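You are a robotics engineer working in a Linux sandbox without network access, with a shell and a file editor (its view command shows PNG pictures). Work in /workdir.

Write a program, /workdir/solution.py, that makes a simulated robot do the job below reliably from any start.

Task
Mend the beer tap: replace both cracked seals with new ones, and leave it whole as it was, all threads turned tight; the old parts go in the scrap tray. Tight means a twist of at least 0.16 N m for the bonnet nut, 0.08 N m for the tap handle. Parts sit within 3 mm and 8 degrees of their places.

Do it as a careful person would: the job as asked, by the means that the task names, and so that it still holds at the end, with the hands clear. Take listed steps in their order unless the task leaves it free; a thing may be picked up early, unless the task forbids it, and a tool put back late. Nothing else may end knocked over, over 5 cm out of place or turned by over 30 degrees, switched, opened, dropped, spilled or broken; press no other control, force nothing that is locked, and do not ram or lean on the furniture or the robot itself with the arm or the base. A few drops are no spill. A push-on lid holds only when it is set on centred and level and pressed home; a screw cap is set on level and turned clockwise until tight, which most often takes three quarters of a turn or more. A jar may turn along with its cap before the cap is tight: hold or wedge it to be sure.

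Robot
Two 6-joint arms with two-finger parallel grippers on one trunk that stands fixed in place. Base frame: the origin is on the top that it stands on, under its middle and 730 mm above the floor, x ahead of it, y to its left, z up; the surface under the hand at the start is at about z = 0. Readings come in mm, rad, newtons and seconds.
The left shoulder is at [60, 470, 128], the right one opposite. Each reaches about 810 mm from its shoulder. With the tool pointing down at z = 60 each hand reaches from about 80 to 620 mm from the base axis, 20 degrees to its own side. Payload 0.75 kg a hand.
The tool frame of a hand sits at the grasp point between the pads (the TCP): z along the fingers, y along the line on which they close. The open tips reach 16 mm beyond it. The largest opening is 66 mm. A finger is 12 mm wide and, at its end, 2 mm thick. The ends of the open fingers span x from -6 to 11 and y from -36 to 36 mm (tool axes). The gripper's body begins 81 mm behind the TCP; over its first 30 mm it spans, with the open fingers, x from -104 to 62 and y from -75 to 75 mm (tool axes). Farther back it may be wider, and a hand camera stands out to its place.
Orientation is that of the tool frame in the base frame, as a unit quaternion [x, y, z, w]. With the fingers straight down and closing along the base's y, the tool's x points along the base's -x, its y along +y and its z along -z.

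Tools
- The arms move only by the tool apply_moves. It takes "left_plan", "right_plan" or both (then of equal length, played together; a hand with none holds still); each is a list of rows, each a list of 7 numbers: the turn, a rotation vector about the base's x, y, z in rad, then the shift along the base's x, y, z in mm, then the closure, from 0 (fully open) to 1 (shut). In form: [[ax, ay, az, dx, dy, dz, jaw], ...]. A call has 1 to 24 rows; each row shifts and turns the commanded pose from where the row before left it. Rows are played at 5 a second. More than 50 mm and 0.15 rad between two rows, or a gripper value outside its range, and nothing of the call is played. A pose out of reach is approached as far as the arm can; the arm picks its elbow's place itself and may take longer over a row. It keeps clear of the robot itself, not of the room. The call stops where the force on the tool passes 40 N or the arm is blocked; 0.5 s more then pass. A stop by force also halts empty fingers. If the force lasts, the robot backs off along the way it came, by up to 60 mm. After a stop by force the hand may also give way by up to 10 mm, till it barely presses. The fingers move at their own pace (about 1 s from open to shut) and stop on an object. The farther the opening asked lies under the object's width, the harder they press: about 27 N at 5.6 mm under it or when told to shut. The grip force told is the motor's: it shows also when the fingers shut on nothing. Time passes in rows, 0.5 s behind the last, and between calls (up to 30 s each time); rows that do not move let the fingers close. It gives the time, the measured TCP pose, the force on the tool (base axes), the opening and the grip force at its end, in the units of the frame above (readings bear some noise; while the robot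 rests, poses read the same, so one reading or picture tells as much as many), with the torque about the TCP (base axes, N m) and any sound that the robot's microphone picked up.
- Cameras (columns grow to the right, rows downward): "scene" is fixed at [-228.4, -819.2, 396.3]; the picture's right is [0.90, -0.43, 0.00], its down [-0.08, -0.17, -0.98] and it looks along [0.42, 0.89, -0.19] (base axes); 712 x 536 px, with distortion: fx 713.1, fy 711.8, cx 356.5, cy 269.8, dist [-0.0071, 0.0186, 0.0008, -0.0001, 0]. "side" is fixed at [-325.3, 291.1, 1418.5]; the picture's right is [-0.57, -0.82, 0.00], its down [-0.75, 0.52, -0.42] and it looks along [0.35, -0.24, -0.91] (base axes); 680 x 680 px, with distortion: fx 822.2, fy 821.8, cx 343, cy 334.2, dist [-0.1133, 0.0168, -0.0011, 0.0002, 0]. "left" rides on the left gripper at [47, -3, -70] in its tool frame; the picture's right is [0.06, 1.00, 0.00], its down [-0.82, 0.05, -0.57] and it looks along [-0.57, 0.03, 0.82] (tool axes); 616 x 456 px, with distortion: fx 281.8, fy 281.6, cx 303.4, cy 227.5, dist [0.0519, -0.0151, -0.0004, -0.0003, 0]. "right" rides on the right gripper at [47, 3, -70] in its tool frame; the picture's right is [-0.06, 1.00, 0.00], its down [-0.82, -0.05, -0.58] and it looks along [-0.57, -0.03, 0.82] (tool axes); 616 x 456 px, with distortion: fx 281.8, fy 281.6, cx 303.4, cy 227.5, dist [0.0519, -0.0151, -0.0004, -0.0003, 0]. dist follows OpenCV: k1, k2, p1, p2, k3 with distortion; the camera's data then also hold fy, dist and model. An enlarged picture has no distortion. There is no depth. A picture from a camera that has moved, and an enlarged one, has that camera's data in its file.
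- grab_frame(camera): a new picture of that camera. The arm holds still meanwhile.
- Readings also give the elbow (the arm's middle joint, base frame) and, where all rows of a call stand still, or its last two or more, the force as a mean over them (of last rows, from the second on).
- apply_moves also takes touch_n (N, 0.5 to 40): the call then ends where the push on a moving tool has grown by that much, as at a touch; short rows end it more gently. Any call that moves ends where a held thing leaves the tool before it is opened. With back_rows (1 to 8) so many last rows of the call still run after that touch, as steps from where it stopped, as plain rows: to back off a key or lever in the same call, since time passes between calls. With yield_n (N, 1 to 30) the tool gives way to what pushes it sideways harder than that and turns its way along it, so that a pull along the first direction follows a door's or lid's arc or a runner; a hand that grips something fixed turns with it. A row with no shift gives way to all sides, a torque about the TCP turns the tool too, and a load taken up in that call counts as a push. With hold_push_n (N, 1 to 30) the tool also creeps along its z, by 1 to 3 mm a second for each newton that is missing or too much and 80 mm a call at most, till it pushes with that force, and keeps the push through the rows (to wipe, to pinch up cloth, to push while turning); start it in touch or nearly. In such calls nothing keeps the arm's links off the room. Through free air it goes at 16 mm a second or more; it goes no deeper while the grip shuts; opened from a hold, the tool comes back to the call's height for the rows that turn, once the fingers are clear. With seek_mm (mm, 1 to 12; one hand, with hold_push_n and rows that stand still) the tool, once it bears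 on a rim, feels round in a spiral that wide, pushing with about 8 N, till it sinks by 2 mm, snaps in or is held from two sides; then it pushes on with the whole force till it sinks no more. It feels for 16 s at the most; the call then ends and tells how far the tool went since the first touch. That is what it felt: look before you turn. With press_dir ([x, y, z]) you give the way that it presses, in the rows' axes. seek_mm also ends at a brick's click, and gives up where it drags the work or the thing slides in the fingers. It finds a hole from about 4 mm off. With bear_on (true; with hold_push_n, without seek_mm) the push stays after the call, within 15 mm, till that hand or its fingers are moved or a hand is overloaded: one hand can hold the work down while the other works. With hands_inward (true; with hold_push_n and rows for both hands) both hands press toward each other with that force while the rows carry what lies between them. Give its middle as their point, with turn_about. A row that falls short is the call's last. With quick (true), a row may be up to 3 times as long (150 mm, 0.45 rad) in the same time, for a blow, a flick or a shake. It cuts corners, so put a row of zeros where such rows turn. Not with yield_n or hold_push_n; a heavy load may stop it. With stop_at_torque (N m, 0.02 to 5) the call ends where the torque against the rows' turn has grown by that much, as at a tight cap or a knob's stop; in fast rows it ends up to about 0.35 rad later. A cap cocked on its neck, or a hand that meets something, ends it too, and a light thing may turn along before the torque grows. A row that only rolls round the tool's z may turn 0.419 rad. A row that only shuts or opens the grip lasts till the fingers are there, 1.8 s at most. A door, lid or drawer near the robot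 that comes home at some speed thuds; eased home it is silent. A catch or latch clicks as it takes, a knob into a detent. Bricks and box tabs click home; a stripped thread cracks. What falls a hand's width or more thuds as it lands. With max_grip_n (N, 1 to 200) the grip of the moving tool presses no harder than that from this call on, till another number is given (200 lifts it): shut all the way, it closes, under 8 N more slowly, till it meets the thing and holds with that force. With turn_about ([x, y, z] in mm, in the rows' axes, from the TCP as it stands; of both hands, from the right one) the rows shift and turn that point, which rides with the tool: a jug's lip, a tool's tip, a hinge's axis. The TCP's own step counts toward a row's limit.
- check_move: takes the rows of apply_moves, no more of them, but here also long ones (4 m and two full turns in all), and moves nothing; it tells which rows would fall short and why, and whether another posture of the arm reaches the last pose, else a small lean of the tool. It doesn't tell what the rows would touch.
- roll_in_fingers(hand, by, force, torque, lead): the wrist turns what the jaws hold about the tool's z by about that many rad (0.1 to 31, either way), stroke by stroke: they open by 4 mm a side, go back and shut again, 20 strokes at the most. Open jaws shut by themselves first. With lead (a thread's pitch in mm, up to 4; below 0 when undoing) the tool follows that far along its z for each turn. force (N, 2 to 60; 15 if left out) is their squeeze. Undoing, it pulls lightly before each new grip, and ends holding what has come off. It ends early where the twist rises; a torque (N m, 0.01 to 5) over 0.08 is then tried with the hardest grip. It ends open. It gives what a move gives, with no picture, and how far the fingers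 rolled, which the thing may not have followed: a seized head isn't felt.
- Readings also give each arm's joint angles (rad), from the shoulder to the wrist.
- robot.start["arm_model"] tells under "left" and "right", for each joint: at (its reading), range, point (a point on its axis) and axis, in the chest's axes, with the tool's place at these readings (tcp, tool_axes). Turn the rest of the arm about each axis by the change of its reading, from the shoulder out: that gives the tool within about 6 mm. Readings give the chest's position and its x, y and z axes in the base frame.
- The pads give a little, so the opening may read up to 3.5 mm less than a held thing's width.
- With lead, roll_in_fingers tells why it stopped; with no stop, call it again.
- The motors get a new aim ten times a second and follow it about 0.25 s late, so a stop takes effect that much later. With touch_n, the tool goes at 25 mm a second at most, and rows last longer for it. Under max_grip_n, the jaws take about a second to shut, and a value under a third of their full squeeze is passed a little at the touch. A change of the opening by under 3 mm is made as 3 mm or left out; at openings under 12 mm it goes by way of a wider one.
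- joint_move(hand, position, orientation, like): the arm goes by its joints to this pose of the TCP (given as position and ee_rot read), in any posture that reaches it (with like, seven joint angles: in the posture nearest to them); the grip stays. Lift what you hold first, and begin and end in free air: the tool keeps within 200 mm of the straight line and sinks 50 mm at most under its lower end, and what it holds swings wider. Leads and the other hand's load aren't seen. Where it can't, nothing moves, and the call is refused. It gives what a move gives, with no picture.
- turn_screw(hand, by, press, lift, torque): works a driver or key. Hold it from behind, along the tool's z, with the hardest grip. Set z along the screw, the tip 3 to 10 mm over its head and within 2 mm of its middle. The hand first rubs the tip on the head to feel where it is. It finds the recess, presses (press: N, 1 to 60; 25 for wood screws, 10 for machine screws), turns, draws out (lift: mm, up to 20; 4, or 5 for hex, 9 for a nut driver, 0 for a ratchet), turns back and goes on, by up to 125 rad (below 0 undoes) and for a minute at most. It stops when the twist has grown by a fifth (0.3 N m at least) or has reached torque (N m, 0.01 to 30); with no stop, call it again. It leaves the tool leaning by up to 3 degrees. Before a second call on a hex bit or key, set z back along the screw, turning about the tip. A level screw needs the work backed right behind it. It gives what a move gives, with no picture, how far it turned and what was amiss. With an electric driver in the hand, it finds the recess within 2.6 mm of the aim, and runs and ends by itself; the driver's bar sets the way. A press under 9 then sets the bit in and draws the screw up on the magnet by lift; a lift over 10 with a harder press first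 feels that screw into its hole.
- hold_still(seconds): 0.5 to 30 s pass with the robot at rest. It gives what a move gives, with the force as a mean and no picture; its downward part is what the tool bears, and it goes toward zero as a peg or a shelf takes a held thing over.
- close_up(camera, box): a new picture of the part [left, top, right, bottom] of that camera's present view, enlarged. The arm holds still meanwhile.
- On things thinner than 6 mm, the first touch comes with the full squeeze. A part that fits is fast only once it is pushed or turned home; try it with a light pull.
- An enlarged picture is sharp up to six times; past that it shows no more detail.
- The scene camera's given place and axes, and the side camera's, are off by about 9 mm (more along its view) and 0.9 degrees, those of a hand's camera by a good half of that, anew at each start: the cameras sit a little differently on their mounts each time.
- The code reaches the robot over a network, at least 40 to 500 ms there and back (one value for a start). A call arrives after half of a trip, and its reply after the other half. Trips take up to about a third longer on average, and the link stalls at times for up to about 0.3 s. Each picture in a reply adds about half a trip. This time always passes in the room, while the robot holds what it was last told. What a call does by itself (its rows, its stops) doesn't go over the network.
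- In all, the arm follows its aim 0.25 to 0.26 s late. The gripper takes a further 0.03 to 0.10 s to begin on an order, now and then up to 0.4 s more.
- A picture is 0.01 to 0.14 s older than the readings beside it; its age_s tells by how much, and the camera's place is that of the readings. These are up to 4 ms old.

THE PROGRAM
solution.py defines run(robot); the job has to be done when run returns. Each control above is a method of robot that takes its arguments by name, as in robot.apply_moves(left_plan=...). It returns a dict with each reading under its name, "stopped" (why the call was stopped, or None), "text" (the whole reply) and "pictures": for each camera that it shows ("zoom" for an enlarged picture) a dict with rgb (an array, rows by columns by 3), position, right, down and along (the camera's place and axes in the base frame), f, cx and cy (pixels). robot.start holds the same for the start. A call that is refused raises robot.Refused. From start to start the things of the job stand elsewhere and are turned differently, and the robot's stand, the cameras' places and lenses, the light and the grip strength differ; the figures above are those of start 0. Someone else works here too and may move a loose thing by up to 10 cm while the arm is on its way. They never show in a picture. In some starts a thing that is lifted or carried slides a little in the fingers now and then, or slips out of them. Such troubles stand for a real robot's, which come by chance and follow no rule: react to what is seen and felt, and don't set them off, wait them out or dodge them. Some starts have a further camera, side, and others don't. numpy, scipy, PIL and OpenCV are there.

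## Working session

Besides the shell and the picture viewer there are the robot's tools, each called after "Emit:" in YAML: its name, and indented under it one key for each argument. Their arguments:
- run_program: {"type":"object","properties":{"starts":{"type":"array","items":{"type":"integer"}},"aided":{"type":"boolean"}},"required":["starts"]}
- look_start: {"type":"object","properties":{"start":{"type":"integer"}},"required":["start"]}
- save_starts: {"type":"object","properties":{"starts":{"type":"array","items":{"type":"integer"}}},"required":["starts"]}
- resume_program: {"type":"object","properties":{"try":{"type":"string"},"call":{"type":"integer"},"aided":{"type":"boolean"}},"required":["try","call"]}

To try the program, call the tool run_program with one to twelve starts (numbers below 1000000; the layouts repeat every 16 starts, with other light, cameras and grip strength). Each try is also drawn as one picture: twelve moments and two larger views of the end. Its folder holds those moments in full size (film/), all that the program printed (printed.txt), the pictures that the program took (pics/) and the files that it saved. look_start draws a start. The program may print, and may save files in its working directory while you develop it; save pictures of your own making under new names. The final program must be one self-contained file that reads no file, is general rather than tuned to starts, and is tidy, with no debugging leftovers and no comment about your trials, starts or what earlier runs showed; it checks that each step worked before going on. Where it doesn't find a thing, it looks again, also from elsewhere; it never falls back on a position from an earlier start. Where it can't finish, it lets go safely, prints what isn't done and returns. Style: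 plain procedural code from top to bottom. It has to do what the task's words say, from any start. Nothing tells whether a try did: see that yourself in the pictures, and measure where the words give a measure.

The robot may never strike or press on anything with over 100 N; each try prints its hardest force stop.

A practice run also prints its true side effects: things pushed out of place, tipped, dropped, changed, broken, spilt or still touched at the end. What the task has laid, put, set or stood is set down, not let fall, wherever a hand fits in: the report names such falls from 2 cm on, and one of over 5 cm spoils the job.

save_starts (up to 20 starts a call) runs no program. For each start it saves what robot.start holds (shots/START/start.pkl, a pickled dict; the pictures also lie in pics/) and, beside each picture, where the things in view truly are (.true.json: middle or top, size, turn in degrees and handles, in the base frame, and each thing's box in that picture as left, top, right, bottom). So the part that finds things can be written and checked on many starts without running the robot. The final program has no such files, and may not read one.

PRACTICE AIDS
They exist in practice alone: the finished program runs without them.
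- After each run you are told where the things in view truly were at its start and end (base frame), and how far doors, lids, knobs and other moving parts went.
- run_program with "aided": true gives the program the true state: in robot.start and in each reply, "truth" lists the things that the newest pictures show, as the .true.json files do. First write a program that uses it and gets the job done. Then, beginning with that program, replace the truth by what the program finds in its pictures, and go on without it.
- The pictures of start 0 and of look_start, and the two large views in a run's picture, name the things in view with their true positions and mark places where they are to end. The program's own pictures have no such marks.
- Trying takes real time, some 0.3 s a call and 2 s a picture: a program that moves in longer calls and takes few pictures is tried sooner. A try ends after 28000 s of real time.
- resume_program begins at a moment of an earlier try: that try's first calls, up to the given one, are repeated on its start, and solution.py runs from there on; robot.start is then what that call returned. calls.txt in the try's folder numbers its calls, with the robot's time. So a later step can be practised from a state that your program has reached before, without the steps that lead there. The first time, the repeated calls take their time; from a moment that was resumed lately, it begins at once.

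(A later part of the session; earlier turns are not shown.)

View /workdir/tmp/m.png

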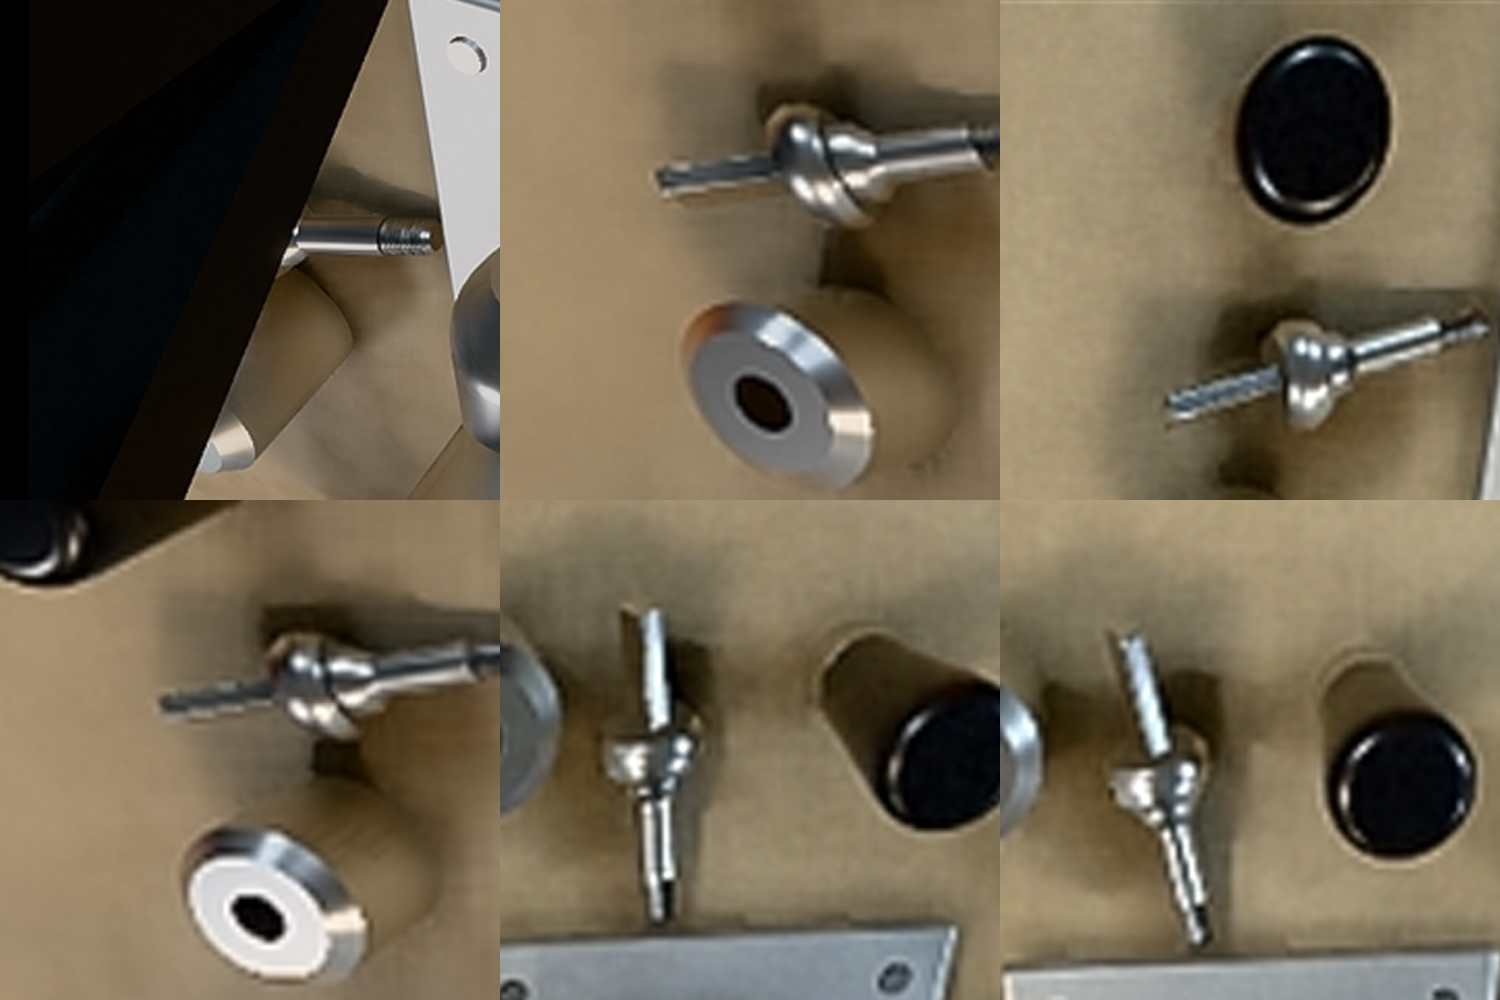

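```bash
cd /workdir; wc -l src/*.py; ls; cat go.sh; cat src/a_geom.py src/b_things.py
```

```text
   85 src/a_geom.py
  180 src/b_things.py
  110 src/c_edges.py
  162 src/d_arm.py
  390 src/e_see.py
  167 src/f_plan.py
  589 src/g_job.py
 1683 total
__pycache__
ba0.py
build.py
cal_data.py
cal_fing.py
cal_he.py
cal_tap.py
cal_tap2.py
cal_tap3.py
cal_tap4.py
dev.py
devlog.py
dq.py
ed.py
final.py
fits.py
fs.py
go.sh
harness.py
he0.py
lay.py
lg.py
models0.py
models1.py
mont.py
nt.sh
off.py
pics
raw.py
refit.py
runs
shots
solution.py
src
src_ctx4
src_ctx5
start0
t_E.py
t_E2.py
t_fing.py
t_he.py
t_map.py
t_map2.py
t_map3.py
t_scale.py
t_tap.py
tap.py
tmp
undef.py
vis.py
#!/bin/bash
# go.sh [first last resume]
python build.py
cat > solution.py <<EOT
import sys; sys.path.insert(0,'/workdir')
import harness
def run(robot): harness.run(robot,${1:-0},${2:-99},${3:+'$3'})
EOT
if [ -n "$3" ]; then python -c "
import pickle,tap;print('call',pickle.load(open('runs/$3/job$1.pkl','rb'))[1])"; fi
"""Mend the beer tap: strip it, scrap both cracked seals, fit the new ones and screw it together again.

Everything is located with the hand cameras by fitting edge models to their pictures. The tap is fixed,
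so each sight of it also tells how far a hand truly is from where its motors read it.
Lengths are in mm, angles in rad; poses are 4 x 4 matrices.
"""
from itertools import islice, product
from types import SimpleNamespace

import cv2
import numpy as np
from scipy.spatial.transform import Rotation
from devlog import note, keep, audit  # DEV


class Trouble(Exception):
    """A step could not be done."""


# ---------------------------------------------------------------- geometry
X, Y, Z = np.eye(3)


def rot(v):
    return Rotation.from_rotvec(v).as_matrix()


def rotvec(R):
    return Rotation.from_matrix(R).as_rotvec()


def frame(p=(0, 0, 0), R=np.eye(3)):
    T = np.eye(4)
    T[:3, :3], T[:3, 3] = R, p
    return T


def inv(T):
    return frame(-T[:3, :3].T @ T[:3, 3], T[:3, :3].T)


def carry(T, points):
    return np.asarray(points, float) @ T[:3, :3].T + T[:3, 3]


def norm(v):
    return np.linalg.norm(v, axis=-1)


def unit(v):
    v = np.asarray(v, float)
    return v / (norm(v)[..., None] + 1e-12)


def wrap(angle):
    return (angle + np.pi) % (2 * np.pi) - np.pi


def turn_between(a, b):
    """Rotation vector of the shortest turn that takes direction a to direction b."""
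    axis = np.cross(a, b)
    return unit(axis) * np.arctan2(norm(axis), np.dot(a, b))


def on_table(x, y, yaw=0.0, z=0.0):
    return frame([x, y, z], rot(yaw * Z))


def raised(T, height):
    return frame(height * Z) @ T


def tilt_of(T):
    return norm(turn_between(Z, T[:3, 2]))


def heading(T):
    return np.arctan2(T[1, 0], T[0, 0])


def tool_pose(point, yaw, lean=(0, 0, 0)):
    """The tool pointing down, turned by yaw about the vertical and then leant by a rotation vector."""
    return frame(point, rot(lean) @ rot(yaw * Z) @ np.diag([-1.0, 1, -1]))


# ---------------------------------------------------------------- the things and their edges
ANY, GREY, SHINY, DARK, RED = range(5)
NO = None
NECK_TOP = 88.5
NOWHERE = frame(-2000 * Z)


def line(a, b, out, kind, n):
    """Edge samples as rows: point, tangent, direction away from the thing, kind."""
    a, b = np.array(a, float), np.array(b, float)
    t = (np.arange(n)[:, None] + 0.5) / n
    return np.hstack([a + t * (b - a), np.tile([*unit(b - a), *out, kind], (n, 1))])


def circle(centre, radius, kind, n, sign=1):
    a = (np.arange(n) + 0.5) * 2 * np.pi / n
    radial = np.column_stack([np.cos(a), np.sin(a), 0 * a])
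    return np.column_stack([centre + radius * radial, np.cross(Z, radial), sign * radial, np.full(n, kind)])


def rectangle(x0, x1, y, z, kind, step):
    nx, ny = int((x1 - x0) / step) + 2, int(2 * y / step) + 2
    return np.vstack([line((x0, -y, z), (x1, -y, z), -Y, kind, nx), line((x0, y, z), (x1, y, z), Y, kind, nx),
                      line((x0, -y, z), (x0, y, z), -X, kind, ny), line((x1, -y, z), (x1, y, z), X, kind, ny)])


def carry_edges(T, edges):
    return np.hstack([carry(T, edges[:, :3]), edges[:, 3:6] @ T[:3, :3].T, edges[:, 6:9] @ T[:3, :3].T, edges[:, 9:]])


def lathe_edges(profile, eye):
    """Rims and outlines of a turned shape. Profile rows, outside up and inside down: radius, height, kind of rim, kind of outline."""
    rows = [np.zeros((0, 10))]
    top = max(range(len(profile)), key=lambda i: profile[i][1])
    for i, (r, z, rim, outline) in enumerate(profile):
        if rim is not None:
            rows.append(circle(z * Z, r, rim, int(16 + 2.5 * r), 1 if i <= top else -1))
        if outline is not None:
            r2, z2 = profile[i + 1][:2]
            spread = np.arccos(np.clip((r + (r2 - r) / (z2 - z) * (eye[2] - z)) / norm(eye[:2]), -1, 1))
            for a in np.arctan2(eye[1], eye[0]) + np.array([-spread, spread]) if spread else ():
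                radial = np.array([np.cos(a), np.sin(a), 0])
                rows.append(line(r * radial + z * Z, r2 * radial + z2 * Z, radial, outline, int(1 + abs(z2 - z) / 2)))
    return np.vstack(rows)


def in_lathe(profile, points):
    r, z = norm(points[..., :2]), points[..., 2]
    inside = np.zeros(r.shape, bool)
    for a, b in zip(profile, profile[1:] + profile[:1]):
        if a[1] != b[1]:
            inside ^= ((a[1] > z) != (b[1] > z)) & (r < a[0] + (z - a[1]) * (b[0] - a[0]) / (b[1] - a[1]))
    return inside


def box_distance(box, points):
    beyond = np.maximum(box[0] - points, points - box[1])
    return norm(np.maximum(beyond, 0)) + np.minimum(beyond.max(-1), 0)


def corners(box):
    return np.array([[x, y, z] for x in box[:, 0] for y in box[:, 1] for z in box[:, 2]])


class Thing(SimpleNamespace):
    """A record that equals only itself."""
    __eq__, __ne__ = object.__eq__, object.__ne__


def make(name, pose, lathes=(), blocks=(), lines=np.zeros((0, 10)), **facts):
    """A thing of turned shapes (profile, pose), blocks (lowest and highest corner) and further edges."""
    blocks = [np.array(block, float) for block in blocks]
    bounds = list(blocks)
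    for profile, T in lathes:
        r, z = np.array([row[:2] for row in profile]).T
        ends = carry(T, corners(np.array([[-r.max(), -r.max(), z.min()], [r.max(), r.max(), z.max()]])))
        bounds.append(np.array([ends.min(0), ends.max(0)]))
    return Thing(name=name, pose=pose, lathes=lathes, blocks=blocks, lines=lines, bounds=bounds, **facts)


def make_tap(pose):
    """Plate, bracket and body. Its frame: on the table under the neck, x toward the bracket."""
    body = [(0, -55, NO, NO), (19.75, -55, NO, NO), (19.75, -53, NO, ANY), (19.75, -37, NO, NO), (12.4, -37, NO, ANY), (12.4, -20, NO, NO),
            (14.9, -14, NO, ANY), (14.9, 25.8, NO, ANY), (8.9, 34, NO, NO), (0, 34, NO, NO)]
    neck = [(0, 55, NO, NO), (13.5, 55, NO, NO), (13.5, 70, NO, ANY), (13.5, NECK_TOP, ANY, NO), (7.2, NECK_TOP, NO, NO), (7.2, 92.5, NO, NO),
            (6.2, 92.5, ANY, NO), (6.2, 70, NO, NO), (0, 70, NO, NO)]
    screws = [circle(np.array([x, y, 7.7]), 3.8, ANY, 12) for x in (-22, 71.8) for y in (-46.9, 46.9)]
    return make("tap", pose, [(body, frame(54 * Z, rot(-np.pi / 2 * Y))), (neck, frame())],
                [[(-35, -59, 0), (85, 59, 5.5)], [(56.4, -28.6, 0), (62.6, 28.6, 82.8)], [(-66, -9, 15), (-38, 9, 64)]],
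                np.vstack([rectangle(-35.5, 85.2, 59.8, 6.2, GREY, 4), rectangle(55.9, 63.1, 29.1, 83.3, ANY, 2.5), *screws]))


def make_part(name, profile, **facts):
    """A turned part, its frame at the middle of the face it rests on. On the tap that face is seat mm above the table.

    It is gripped hold mm above that face, where it is width wide, by the point pad of the tool, with a force of squeeze;
    a soft part has none and is gripped by closing to just under its width. Loose, it may lie at any of its tilts.
    """
    return make(name, NOWHERE, [(profile, frame())], **facts)


def make_handle():
    dome = [(7.6 + 6.7 * np.cos(a), 62.6 + 6.7 * np.sin(a), NO, DARK) for a in np.radians([-5, 2, 8, 14, *range(18, 56, 2), 64, 74])]
    profile = [(0, 0, NO, NO), (10.45, 0, ANY, ANY), (10.45, 11.4, ANY, NO), (9.83, 11.41, NO, DARK), *dome, (7.6, 69.3, NO, NO), (0, 69.3, NO, NO)]
    return make_part("tap handle", profile, looks=DARK, tilts=(0, 1.5), seat=140.7, hold=57, pad=(0, 0, 0), width=27.5, squeeze=30,
                     thread=5.5, tight=0.08)


def make_nut():
    profile = [(18.88, 0, ANY, ANY), (18.88, 34.4, ANY, NO), (13.84, 39.4, ANY, NO), (5.62, 39.4, ANY, NO), (5.62, 0, NO, NO)]
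    return make_part("bonnet nut", profile, looks=SHINY, tilts=(0, np.pi / 2, np.pi), seat=84.1, hold=27, pad=(0, 0, 0), width=37.8, squeeze=30,
                     thread=4.6, tight=0.16)


def make_lever():
    profile = [(0, -27, NO, NO), (2.4, -27, NO, NO), (2.4, 0, NO, NO), (9.9, 0, SHINY, NO), (11.5, 2.7, SHINY, SHINY), (11.5, 7.3, SHINY, NO),
               (9.9, 10, ANY, NO), (7, 10, NO, NO), (7, 14, NO, NO), (4, 18.3, NO, ANY), (4, 48.8, NO, NO), (2.9, 50, ANY, NO), (0, 50, NO, NO)]
    return make_part("lever", profile, looks=SHINY, tilts=(1.35, 1.75), seat=NECK_TOP + 10, hold=40, pad=(1.5, 0, 0), width=8, squeeze=20)


def make_seal(name, kind, seat, hold, squeeze):
    bore = RED if kind == RED else NO
    profile = [(12.4, 0.6, kind, kind), (12.4, 9.4, kind, NO), (11.8, 10, NO, NO), (8.8, 10, NO, NO), (8.0, 9.4, bore, NO), (8.0, 0.6, bore, NO)]
    return make_part(name, profile, looks=kind, tilts=(0, 0.55, np.pi / 2), seat=seat, hold=hold, pad=(2.9, 0, 15), width=25, squeeze=squeeze)


def make_tray():
    walls = [[(-65, -50, 0), (-62, 50, 25)], [(62, -50, 0), (65, 50, 25)], [(-65, -50, 0), (65, -47, 25)], [(-65, 47, 0), (65, 50, 25)]]
    return make("scrap tray", NOWHERE, blocks=[[(-65, -50, 0), (65, 50, 0.5)]] + walls)


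def make_block():
    return make("spares block", NOWHERE, blocks=[[(-60, -33, 0), (60, 33, 15)], [(-38, -8, 0), (38, 8, 28)]])


def make_leaflet():
    """Its frame: at the middle of its lower edge, x into its face, z up along the face."""
    return make("leaflet", NOWHERE, blocks=[[(0, -212, 0), (120, 212, 330)]])


def make_robot():
    """The camera mast and the feet of the arms."""
    return make("robot", frame(), blocks=[[(-45, -45, 0), (45, 45, 50)], [(-36, -36, 0), (36, 36, 110)], [(-150, -25, 0), (15, 25, 500)],
                                          [(-140, 370, 0), (160, 570, 130)], [(-140, -570, 0), (160, -370, 130)]])


def make_gripper(pose):
    return make("gripper", pose, blocks=[[(-31, -56, -80), (31, 56, 16)], [(-112, -78, -260), (72, 78, -70)]])


def finger_edges(gap):
    """The edges of both fingers that a hand's own camera sees, in the tool frame."""
    edges = []
    for side in (-1, 1):
        near, far, outer, heel, far_heel = (np.array([[7.4, -0.07, 16.05], [-1.96, -0.04, 15.8], [7.86, 1.66, 16], [13.8, 14.9, -14],
                                                      [-12.82, 2.96, -14]]) + Y * gap / 2) * [1, side, 1]
        edges += [line(near + 0.1 * (far - near), far + 0.1 * (near - far), Z, DARK, 16), line(outer + 0.04 * (heel - outer), heel, X, DARK, 30),
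                  line(far + 0.04 * (far_heel - far), far_heel, -side * Y, DARK, 30)]
    return np.vstack(edges)


def finger_points(gap, side):
    """Points on one finger's surface, from its tip to near its root, in the tool frame."""
    sections = np.array([[16, -2, 8, 0, 2], [-14, -13.5, 14, 0, 15], [-45, -31, 29, 0, 23], [-62, -28, 26, 0, 23]])
    points = []
    for z in (16, 10, 3, -5, -14, -24, -34, -45, -62):
        x0, x1, y0, y1 = (np.interp(-z, -sections[:, 0], column) for column in sections.T[1:])
        points += [(x, side * (gap / 2 + y), z) for x in (x0, (x0 + x1) / 2, x1) for y in (y0, y1)]
    return np.array(points)


def gripper_points(gap):
    """Points on the fingers, the rail, both cameras and the wrist, in the tool frame."""
    def lattice(xs, ys, zs):
        return np.array([(x, y, z) for x in xs for y in ys for z in zs], float)
    return np.vstack([finger_points(gap, 1), finger_points(gap, -1),
                      lattice((-33, 0, 33), (-78, -52, -26, 26, 52, 78), (-80, -112)), lattice((45, 72), (-12, 12), (-70, -96)),
                      lattice((-55, -84, -112), (-22, 0, 22), (-105, -150)), lattice((-40, 40), (-40, 40), (-150, -200))])
```

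```bash
cd /workdir; cat src/d_arm.py
```

```text
# ---------------------------------------------------------------- arms
UPPER_ARM, FOREARM, WRIST = 305.94, 300.0, 199.7
WIDEST = 66.0
SLACK = 12  # how far friction lets a hand hang under the height it is sent to
MOST_LAG = np.array([8, 8, 14, 0.03, 0.03, 0.03])


def make_hand(robot, name, side):
    """A hand's true pose is the read one, shifted and twisted. Its command runs ahead of the read one by lag."""
    lens = robot.start["pictures"][name]
    return SimpleNamespace(name=name, side=side, shoulder=np.array([60, side * 470.0, 128]), shift=np.zeros(3), twist=np.eye(3),
                           lag=np.zeros(6), jaw=0.0, held=None, grip=None, f=lens["f"], centre=np.array([lens["cx"], lens["cy"]]),
                           size=np.array(lens["rgb"].shape[1::-1]), gains=None, given_mount=None, mount=None)


def joints_for(hand, T):
    """Waist, shoulder, elbow, forearm roll, wrist pitch and wrist roll that put the tool at T."""
    w = T[:3, 3] - WRIST * T[:3, 2] - hand.shoulder
    waist = np.arctan2(w[1], w[0])
    elbow = np.arccos(np.clip((w @ w - UPPER_ARM ** 2 - FOREARM ** 2) / (2 * UPPER_ARM * FOREARM), -1, 1))
    shoulder = np.arctan2(norm(w[:2]), w[2]) - np.arctan2(FOREARM * np.sin(elbow), UPPER_ARM + FOREARM * np.cos(elbow))
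    M = (rot(waist * Z) @ rot((shoulder + elbow) * Y)).T @ T[:3, :3]
    return np.array([waist, shoulder, elbow, np.arctan2(M[1, 2], M[0, 2]), np.arccos(M[2, 2]), np.arctan2(M[2, 1], -M[2, 0])])


def true_pose(hand):
    return frame(hand.read[:3, 3] + hand.shift, hand.twist @ hand.read[:3, :3])


def as_read(hand, T):
    return frame(T[:3, 3] - hand.shift, hand.twist.T @ T[:3, :3])


def in_reach(hand, T, elbow=0.3):
    q = joints_for(hand, as_read(hand, T))
    return elbow < q[2] < 2.6 and 0.5 < q[4] < 2.12 and abs(q[5]) < 2.95


def lean_and_yaw(hand, T):
    """Split a tool orientation as tool_pose builds it, with the yaw that keeps the wrist inside its range."""
    lean = turn_between(-Z, T[:3, 2])
    y = rot(-lean) @ T[:3, 1]
    middle = joints_for(hand, T)[0]
    return lean, middle + wrap(np.arctan2(-y[0], y[1]) - middle)


def poses_between(hand, a, b, stride):
    """Poses along the straight way from a to b, the last one being b."""
    (lean_a, yaw_a), (lean_b, yaw_b) = lean_and_yaw(hand, a), lean_and_yaw(hand, b)
    turn = norm(lean_b - lean_a) + abs(yaw_b - yaw_a)
    n = int(max(norm(b[:3, 3] - a[:3, 3]) / stride, turn / 0.14)) + 1
    return [tool_pose(a[:3, 3] + t * (b[:3, 3] - a[:3, 3]), yaw_a + t * (yaw_b - yaw_a), lean_a + t * (lean_b - lean_a))
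            for t in np.arange(1, n + 1) / n]


def take_readings(job, reply):
    for hand in job.hands:
        hand.read = frame(reply[hand.name + "_position"], Rotation.from_quat(reply[hand.name + "_ee_rot"]).as_matrix())
        hand.gap, hand.squeeze = reply[hand.name + "_finger_gap"], reply[hand.name + "_finger_force"]
        hand.push, hand.moment = reply[hand.name + "_wrist_force"][2], reply[hand.name + "_moment"][2]
        if reply.get("stopped"):
            hand.aim = hand.read


def play(job, hand, aims, **options):
    """Command these poses one after the other. Returns why the arm was stopped, or None."""
    for first in range(0, len(aims), 24):
        rows, last = [], hand.aim
        for aim in aims[first:first + 24]:
            rows.append([*rotvec(aim[:3, :3] @ last[:3, :3].T).tolist(), *(aim[:3, 3] - last[:3, 3]).tolist(), float(hand.jaw)])
            last = aim
        reply = job.robot.apply_moves(**{hand.name + "_plan": rows}, **options)
        hand.aim = last
        take_readings(job, reply)
        if hand.held:
            hand.held.pose = true_pose(hand) @ inv(hand.grip)
        if reply["stopped"] or "out of reach" in reply["text"]:
            note("STOP", hand.name, reply["stopped"] or [k + v for k, v in reply.items() if "reach" in k])  # DEV
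            hand.aim = hand.read
            if hand.held and "left the tool" in reply["text"]:
                part, hand.held = hand.held, None
                raise Trouble(f"the {part.name} has slipped out of the fingers")
            return reply["stopped"] or "out of reach"
    return None


def aim_for(hand, T):
    """The command that brings the tool to a true pose. The straighter the arm, the more it sags."""
    sag = np.interp(joints_for(hand, T)[2], [0.7, 1.6], [9, 1])
    return frame(T[:3, 3] - hand.shift + hand.lag[:3] + sag * Z, rot(hand.lag[3:]) @ hand.twist.T @ T[:3, :3])


def steer(job, hand, targets, stride=40, **options):
    """Go along straight lines through true poses, and come to rest."""
    aims = [hand.aim]
    for target in targets:
        aims += poses_between(hand, aims[-1], aim_for(hand, target), stride)
    return play(job, hand, aims[1:] + aims[-1:], **options)


def settle(job, hand, target, tip=0.0, within=0.6):
    """Come down on a pose in free air, again and again, till the point that lies tip along the tool's z is right over its place.

    Friction lets the joints stick anywhere near their aim: each approach shakes them loose, and its miss corrects the next.
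    """
    outward = unit([*(target[:2, 3] - hand.shoulder[:2]), 0])
    above = raised(target, 22) @ frame(R=rot(target[:3, :3].T @ (0.02 * outward)))
    for attempt in range(12):
        steer(job, hand, [above, above, raised(target, 8), target], 7.5)
        now = true_pose(hand)
        error = np.r_[target[:3, 3] - now[:3, 3], rotvec(target[:3, :3] @ now[:3, :3].T)]
        hand.lag = np.clip(hand.lag + error - 0.5 * np.clip(error, -2, 2), -MOST_LAG, MOST_LAG)
        miss = carry(target, tip * Z) - carry(now, tip * Z)
        if max(norm(miss[:2]), abs(miss[2]) / 2.5) < within * (1 + attempt / 12):
            break
    audit(job, hand)  # DEV
    note("   settled", attempt, miss, "lag", hand.lag[:3], "elbow", joints_for(hand, hand.read)[2], np.degrees(rotvec(target[:3, :3] @ now[:3, :3].T)))  # DEV


def open_jaws(job, hand, gap):
    hand.jaw, hand.held = 1 - min(gap / WIDEST, 1), None
    play(job, hand, [hand.aim] * 2, max_grip_n=200)


def shut_jaws(job, hand, part):
    hand.jaw = 1.0
    for _ in range(6):
        before = hand.gap
        play(job, hand, [hand.aim] * 2, max_grip_n=part.squeeze)
        if before - hand.gap < 0.4:
            break


def squeeze_felt(job, hand):
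    forces = []
    for _ in range(3):
        play(job, hand, [hand.aim])
        forces.append(hand.squeeze)
    return np.mean(forces)


def pinch(job, hand, part):
    """Close on a soft ring just enough to hold it, so that it stays nearly round. The jaws land only roughly where they are sent."""
    gap = part.width - 3.6
    for _ in range(6):
        open_jaws(job, hand, part.width + 8)
        open_jaws(job, hand, gap)
        force = squeeze_felt(job, hand)
        note("   pinch", gap, hand.gap, force)  # DEV
        if 1.4 < force < 3.2:
            break
        gap += 0.5 * np.sign(force - 2)


def swing_to(job, hand, target):
    """A move by the joints, after which the commanded pose is known exactly."""
    aim = aim_for(hand, target)
    take_readings(job, job.robot.joint_move(hand=hand.name, position=aim[:3, 3].tolist(),
                                            orientation=Rotation.from_matrix(aim[:3, :3]).as_quat().tolist()))
    hand.aim = aim
```

```bash
cd /workdir; cat src/f_plan.py; cat src/c_edges.py
```

```text
# ---------------------------------------------------------------- planning
SPINS = np.radians(np.arange(0, 360, 15))
UPRIGHT, LEANS, STEEP = (0,), np.radians([0, 8, -8, 16, -16, 24, -24, 32, -32]), np.radians([45, -45, 35, -35, 55, -55, 65, -65])
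DRAW = 60


def clearance(job, hand, poses, gap, skip=(), load=np.zeros((0, 3))):
    """How near the gripper, at each of these poses and with the points load in it, comes to anything."""
    body = np.vstack([gripper_points(gap), load])
    points = np.array([carry(T, body) for T in poses])
    nearest = 5 * points[..., 2].min(1)
    others = [make_gripper(true_pose(other)) for other in job.hands if other is not hand and other.held]
    for thing in [job.tap, job.leaflet, job.tray, job.block, job.robot_body] + job.parts + others:
        if thing not in skip:
            local = carry(inv(thing.pose), points)
            nearest = np.min([nearest] + [box_distance(box, local).min(1) for box in thing.bounds], 0)
    return nearest


def grip_on(part, spin, lean):
    """The tool's pose in a part's frame, spun about the part's axis and leant about the line on which the fingers close."""
    return frame(part.hold * Z, rot(spin * Z) @ rot(lean * Y) @ np.diag([-1.0, 1, -1])) @ frame(-np.array(part.pad))


def opening_for(part):
    return part.width + 16


def pose_costs(job, hand, part, poses, rise, gap=None):
    """How unfit each tool pose is for working on a part from rise mm above: infinite if out of reach or blocked."""
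    costs = np.full(len(poses), np.inf)
    fit = [i for i, T in enumerate(poses) if in_reach(hand, T) and in_reach(hand, raised(T, rise))]
    if fit:
        room = np.min([clearance(job, hand, [raised(poses[i], h) for i in fit], gap or opening_for(part), [part]) for h in (0, 15, rise)], 0)
        for i, free in zip(fit, room):
            elbow = joints_for(hand, as_read(hand, raised(poses[i], rise)))[2]
            lean, yaw = lean_and_yaw(hand, poses[i])
            if free > 2.5:
                costs[i] = 30 / min(free, 15) + 8 * max(0.7 - elbow, 0) + 7 * norm(lean) + 0.3 * abs(wrap(yaw))
    return costs


def rise_for(job, part, pose):
    """How far a part at this pose has to be lifted to come clear."""
    if norm(pose[:2, 3] - job.tap.pose[:2, 3]) > 10:
        return 45
    tops = [outline_points(thing)[:, 2].max() for thing in [job.tap] + job.fitted if thing is not part]
    return max(max(tops) - pose[2, 3] - part.bounds[0][0, 2] + 18, 35)


def is_screened(things, eye, point):
    ray = np.linspace(point, eye, 60)[5:] + 8 * np.array([X, -X, Y, -Y])[:, None]
    return any(is_inside(thing, ray).any() for thing in things)


def best_grip(job, hand, part, goals, leans):
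    """The grip that keeps a part in sight and suits both where it lies and, spun as need be, one of its goals. Returns it with its cost."""
    best, screens = (None, np.inf), [thing for thing in [job.tap] + job.parts if thing is not part and part not in job.fitted]
    for lean in leans:
        grips = [grip_on(part, spin, lean) for spin in SPINS]
        costs = pose_costs(job, hand, part, [part.pose @ grip for grip in grips], rise_for(job, part, part.pose))
        for i in np.flatnonzero(costs < best[1]):
            costs[i] += 25 * is_screened(screens, (raised(part.pose @ grips[i], 35) @ hand.mount)[:3, 3], middle_of(part) + 5 * Z)
        if goals and costs.min() < best[1]:
            costs += pose_costs(job, hand, part, [goal @ grip for goal in goals for grip in grips], rise_for(job, part, goals[0])).min()
        if costs.min() < best[1]:
            best = grips[costs.argmin()], costs.min()
    return best


def best_hook(job, hand, ring):
    """The tool's pose in a ring's frame in which an open finger in its bore can best draw it toward the other finger, and the cost."""
    level = frame(middle_of(ring) - 3.5 * Z)
    ways = [(level @ grip_on(ring, spin, lean), side * Y) for spin, lean, side in product(SPINS, LEANS[:5], (-1, 1))]
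    costs = sum(pose_costs(job, hand, ring, [T @ frame((WIDEST / 2 + 1 + drawn) * way) for T, way in ways], 45, WIDEST)
                for drawn in (0, DRAW / 2, DRAW))
    T, way = ways[costs.argmin()]
    return inv(ring.pose) @ T @ frame((WIDEST / 2 + 1) * way), costs.min()


def best_goal(job, hand, goals):
    """The first goal at which the hand can well put the held part, or else the best, spun about its axis to suit the hand."""
    best = None, np.inf
    for goal in goals:
        spun = [goal @ frame(R=rot(spin * Z)) for spin in SPINS]
        costs = pose_costs(job, hand, hand.held, [T @ hand.grip for T in spun], rise_for(job, hand.held, goal))
        if costs.min() < best[1]:
            best = spun[costs.argmin()], costs.min()
        if best[1] < 5 + 7 * tilt_of(hand.grip @ frame(R=rot(np.pi * X))):
            break
    if best[0] is None:
        raise Trouble(f"there is no way to bring the {hand.held.name} to its place")
    return best[0]


def lookout(job, hand, point, screens):
    """A clear pose near a point from which a hand's camera sees it past all of the screens; or None."""
    outward = np.cross(unit([*(point[:2] - hand.shoulder[:2]), 0]), Z)
    for lean, further, aside in sorted(product((0, 0.35, 0.7), (0, 50, 100, 150), (0, 45)), key=lambda way: np.dot(way, [200, 1, 1])):
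        poses = [tool_pose(point, yaw, lean * outward) @ frame([-aside, 0, -60 - further]) for yaw in sorted(wrap(SPINS[::2]), key=abs)]
        poses = [T for T in poses if in_reach(hand, T, 0.5)]
        for T, room in zip(poses, clearance(job, hand, poses, WIDEST) if poses else ()):
            if room > 15 and not is_screened(screens, (T @ hand.mount)[:3, 3], point):
                return T
    return None


def free_spots(job, part, hands, near):
    """Poses on bare table at which each of these hands has room to work on a part, the nearest to a point first."""
    cells, bare = TABLE[::4, ::4].reshape(-1, 3), job.bare[::4, ::4].ravel()
    room = np.min([bare + 20, norm(cells - job.tap.pose[:3, 3]) - 50, cells[:, 0] - 55], 0)
    for thing in [job.tap, job.leaflet, job.tray, job.block] + [other for other in job.parts if other is not part]:
        distance = np.min([box_distance(box, carry(inv(thing.pose), cells + 10 * Z)) for box in thing.bounds], 0)
        room = np.minimum(room, distance - 12 * (thing in job.parts or thing is job.leaflet))
    order = np.argsort(norm(cells[:, :2] - near[:2]) - 4 * np.minimum(room, 60))
    for cell in cells[order[room[order] > 42]]:
        poses = [frame(cell) @ grip_on(part, spin, 0) for spin in SPINS[::2]]
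        if all(pose_costs(job, hand, part, poses, 45).min() < 7 for hand in hands):
            yield frame(cell)


def tray_spots(job):
    return [job.tray.pose @ frame([x, y, 4]) for y in (0, 12, -12) for x in (24, -24, 0, 36, -36)
            if all(norm(carry(job.tray.pose, [x, y, 9]) - middle_of(part)) > 34 for part in job.parts)]


def routes(here, target):
    """Ways from one pose to another, as the corners between them: ever higher, and ever wider around the mast."""
    for bulge in (0, 50, 100, 150):
        for height in np.arange(min(here[2, 3], target[2, 3]), 370, 15):
            a, b = (raised(end, max(height - end[2, 3], 0)) for end in (here, target))
            t = np.clip(a[1, 3] / (a[1, 3] - b[1, 3] + 1e-9), 0.2, 0.8)
            yield [a] + [frame(a[:3, 3] + t * (b[:3, 3] - a[:3, 3]) + bulge * X, (b if t > 0.5 else a)[:3, :3])] * (bulge > 0) + [b]


def travel(job, hand, target):
    """Go up, across and down to a pose, no higher than it takes to stay clear. The other hand makes way first."""
    for other in job.hands:
        if other is not hand and not other.parked:
            park(job, other)
    here, best = true_pose(hand), None
    load = carry(inv(here), outline_points(hand.held)) if hand.held else np.zeros((0, 3))
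    for route in routes(here, target):
        poses = route[:1] + [T for a, b in zip(route, route[1:]) for T in poses_between(hand, a, b, 15)]
        places = np.array(poses)[:, :2, 3]
        enough = np.minimum(20, 2.5 + 0.3 * np.minimum(norm(places - places[0]), norm(places - places[-1])))
        spare = clearance(job, hand, [raised(T, -SLACK) for T in poses], hand.gap, [hand.held], load) - enough
        merit = min(spare.min(), 0) - 100 * np.mean([not in_reach(hand, T, 0.25) for T in poses])
        if best is None or merit > best[0] + 1:
            best = merit, route
        if merit > -1:
            break
    route = best[1]
    note("   travel", hand.name, target[:3, 3], "via", np.array(route)[:, 2, 3], "merit", best[0])  # DEV
    hand.parked = False
    stopped = steer(job, hand, route[:1] + route + route[-1:] + [target])
    if stopped == "out of reach" and norm(true_pose(hand)[:2, 3] - target[:2, 3]) < 60:
        stopped = steer(job, hand, [raised(target, max(true_pose(hand)[2, 3] - target[2, 3] - 10, 0)), target])
    if stopped:
        raise Trouble(f"the {hand.name} arm was stopped on its way: {stopped}")


def park(job, hand):
    travel(job, hand, tool_pose([230, hand.side * 360, 200], 0))
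    hand.parked = True


# ---------------------------------------------------------------- fitting edges to a picture
def pixels(view, points):
    cam = carry(inv(view.pose), points)
    return view.f * cam[..., :2] / np.maximum(cam[..., 2:], 1.0) + view.centre


def in_view(view, uv, margin=4):
    h, w = view.hidden.shape
    u, v = uv[..., 0], uv[..., 1]
    return (u > margin) & (u < w - margin) & (v > margin) & (v < h - margin) & (
        view.hidden[np.clip(v, 0, h - 1).astype(int), np.clip(u, 0, w - 1).astype(int)] == 0)


def sample(image, uv):
    return cv2.remap(image, uv.astype(np.float32), None, cv2.INTER_LINEAR, borderMode=cv2.BORDER_REPLICATE)


def response(change, kind):
    """How much a change of the channels, going outward, looks like an edge of each kind."""
    return np.choose(kind.astype(int), [norm(change), change[..., 1], norm(change), change[..., 0], -change[..., 2]])


def place_edges(view, edges):
    """Pixels and outward normals of edge samples."""
    uv = pixels(view, edges[:, :3])
    normal = unit(pixels(view, edges[:, :3] + 0.2 * edges[:, 3:6]) - uv)[:, ::-1] * [1, -1]
    outward = pixels(view, edges[:, :3] + 0.2 * edges[:, 6:9]) - uv
    return uv, normal * np.where(np.sum(normal * outward, 1) < 0, -1, 1)[:, None]


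def is_inside(thing, points):
    points = carry(inv(thing.pose), points)
    return np.any([in_lathe(profile, carry(inv(T), points)) for profile, T in thing.lathes]
                  + [np.all((points > block[0]) & (points < block[1]), -1) for block in thing.blocks], 0)


def seen_edges(view, thing, others=()):
    """The edge samples of a thing, in its frame, that neither it nor one of the others hides. Shiny, dark and red edges count only as outlines."""
    eye = view.pose[:3, 3]
    edges = np.vstack([thing.lines] + [carry_edges(T, lathe_edges(profile, carry(inv(thing.pose @ T), eye))) for profile, T in thing.lathes])
    points = carry(thing.pose, edges[:, :3] + 0.3 * edges[:, 6:9])[:, None]
    steps = np.r_[1:20, 20:220:3][:, None] * unit(eye - points)
    faint = (edges[:, 9] >= SHINY) & is_inside(thing, points - steps[:, :30]).any(1)
    return edges[~faint & ~np.any([is_inside(solid, points + steps) for solid in [thing, *others]], (0, 2))]


def search_edges(view, uv, normal, kind, reach):
    """Offset along its normal to the likeliest edge near each sample, and that edge's strength."""
    s = np.arange(-np.ceil(2 * reach) - 2, np.ceil(2 * reach) + 3)
    profile = np.mean([sample(view.channels, (uv + side * normal[:, ::-1] * [1, -1])[:, None] + s[:, None] * normal[:, None])
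                       for side in (-1.5, 0, 1.5)], 0)
    e = response(profile[:, 2:] - profile[:, :-2], kind[:, None])
    left, mid, right, s = e[:, :-2], e[:, 1:-1], e[:, 2:], s[2:-2]
    merit = np.where((mid > left) & (mid >= right), np.sqrt(np.clip(mid, 0, 0.5)), 0) * np.exp(-0.5 * (s / reach) ** 2)
    rows, best = np.arange(len(uv)), merit.argmax(1)
    left, mid, right = left[rows, best], mid[rows, best], right[rows, best]
    offset = s[best] + np.clip(0.5 * (left - right) / np.minimum(left - 2 * mid + right, -1e-6), -0.5, 0.5)
    return offset, np.where(merit.max(1) > 0, mid, 0)


def edge_scores(view, uv, normal, kind, width):
    """How well each set of edge samples (first axis) lies on edges of the picture, from 0 to 1."""
    soft = cv2.GaussianBlur(view.channels, (0, 0), 0.6 * width)
    change = sample(soft, uv + width * normal) - sample(soft, uv - width * normal)
    return np.mean(np.clip(response(change, kind) / 0.25, -0.3, 1) * in_view(view, uv, 0), -1)


def slide_edges(view, T, edges, reach):
    """Shift the pose T across the view, by up to reach mm, to where its edges match best."""
    edges = carry_edges(T, edges)
    scale = view.f / carry(inv(view.pose), edges[:, :3])[:, 2].mean()
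    uv, normal = place_edges(view, edges)
    step = max(1.5, reach * scale / 20)
    steps = np.arange(-(reach * scale // step), reach * scale // step + 1) * step
    grid = np.stack(np.meshgrid(steps, steps), -1).reshape(-1, 2)
    score = edge_scores(view, uv + grid[:, None], normal, edges[:, 9], step) * (1 - 0.1 * (norm(grid) / (reach * scale)) ** 2)
    return frame(view.pose[:3, :2] @ grid[score.argmax()] / scale) @ T


def fit_edges(view, T, edges, prior, spread, pivot, reaches=(12, 8, 5, 3, 2, 1.5)):
    """Refine the pose T till the edges lie on the picture's. Returns it, the share of the edges that were found, and their number.

    spread is how far the pose may lie from prior: turns about pivot (rad), then shifts (mm), in the thing's axes.
    """
    pivot, weight = np.asarray(pivot, float), 1 / np.asarray(spread, float) ** 2
    for reach in reaches:
        uv, normal = place_edges(view, carry_edges(T, edges))
        seen = in_view(view, uv)
        if seen.sum() < 15:
            return prior, 0.0, 0
        points, normal = edges[seen, :3], normal[seen]
        offset, strength = search_edges(view, uv[seen], normal, edges[seen, 9], reach)
        target = uv[seen] + offset[:, None] * normal
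        trust = np.clip((strength - 0.03) / 0.12, 0, 1)
        for _ in range(4):
            C = inv(view.pose) @ T
            cam = carry(C, points)
            error = np.sum((target - pixels(view, carry(T, points))) * normal, 1)
            pull = view.f / cam[:, 2:] * np.column_stack([normal, -np.sum(normal * cam[:, :2], 1) / cam[:, 2]]) @ C[:3, :3]
            J = np.hstack([np.cross(points - pivot, pull), pull])
            w = trust / (1 + (error / (0.4 * reach + 0.2)) ** 2) ** 2 / (0.5 * reach + 1.5) ** 2
            D = inv(prior) @ T
            off = np.r_[rotvec(D[:3, :3]), carry(D, pivot) - pivot]
            step = np.linalg.solve(J.T @ (w[:, None] * J) + np.diag(weight), J.T @ (w * error) - weight * off)
            T = T @ frame(pivot + step[3:] - rot(step[:3]) @ pivot, rot(step[:3]))
    found = (np.abs(error) < 1.5) & (strength > 0.06)
    view.debug = getattr(view, "debug", []) + [(pixels(view, carry(T, points)), found)]  # DEV
    return T, found.mean(), int(found.sum())
```

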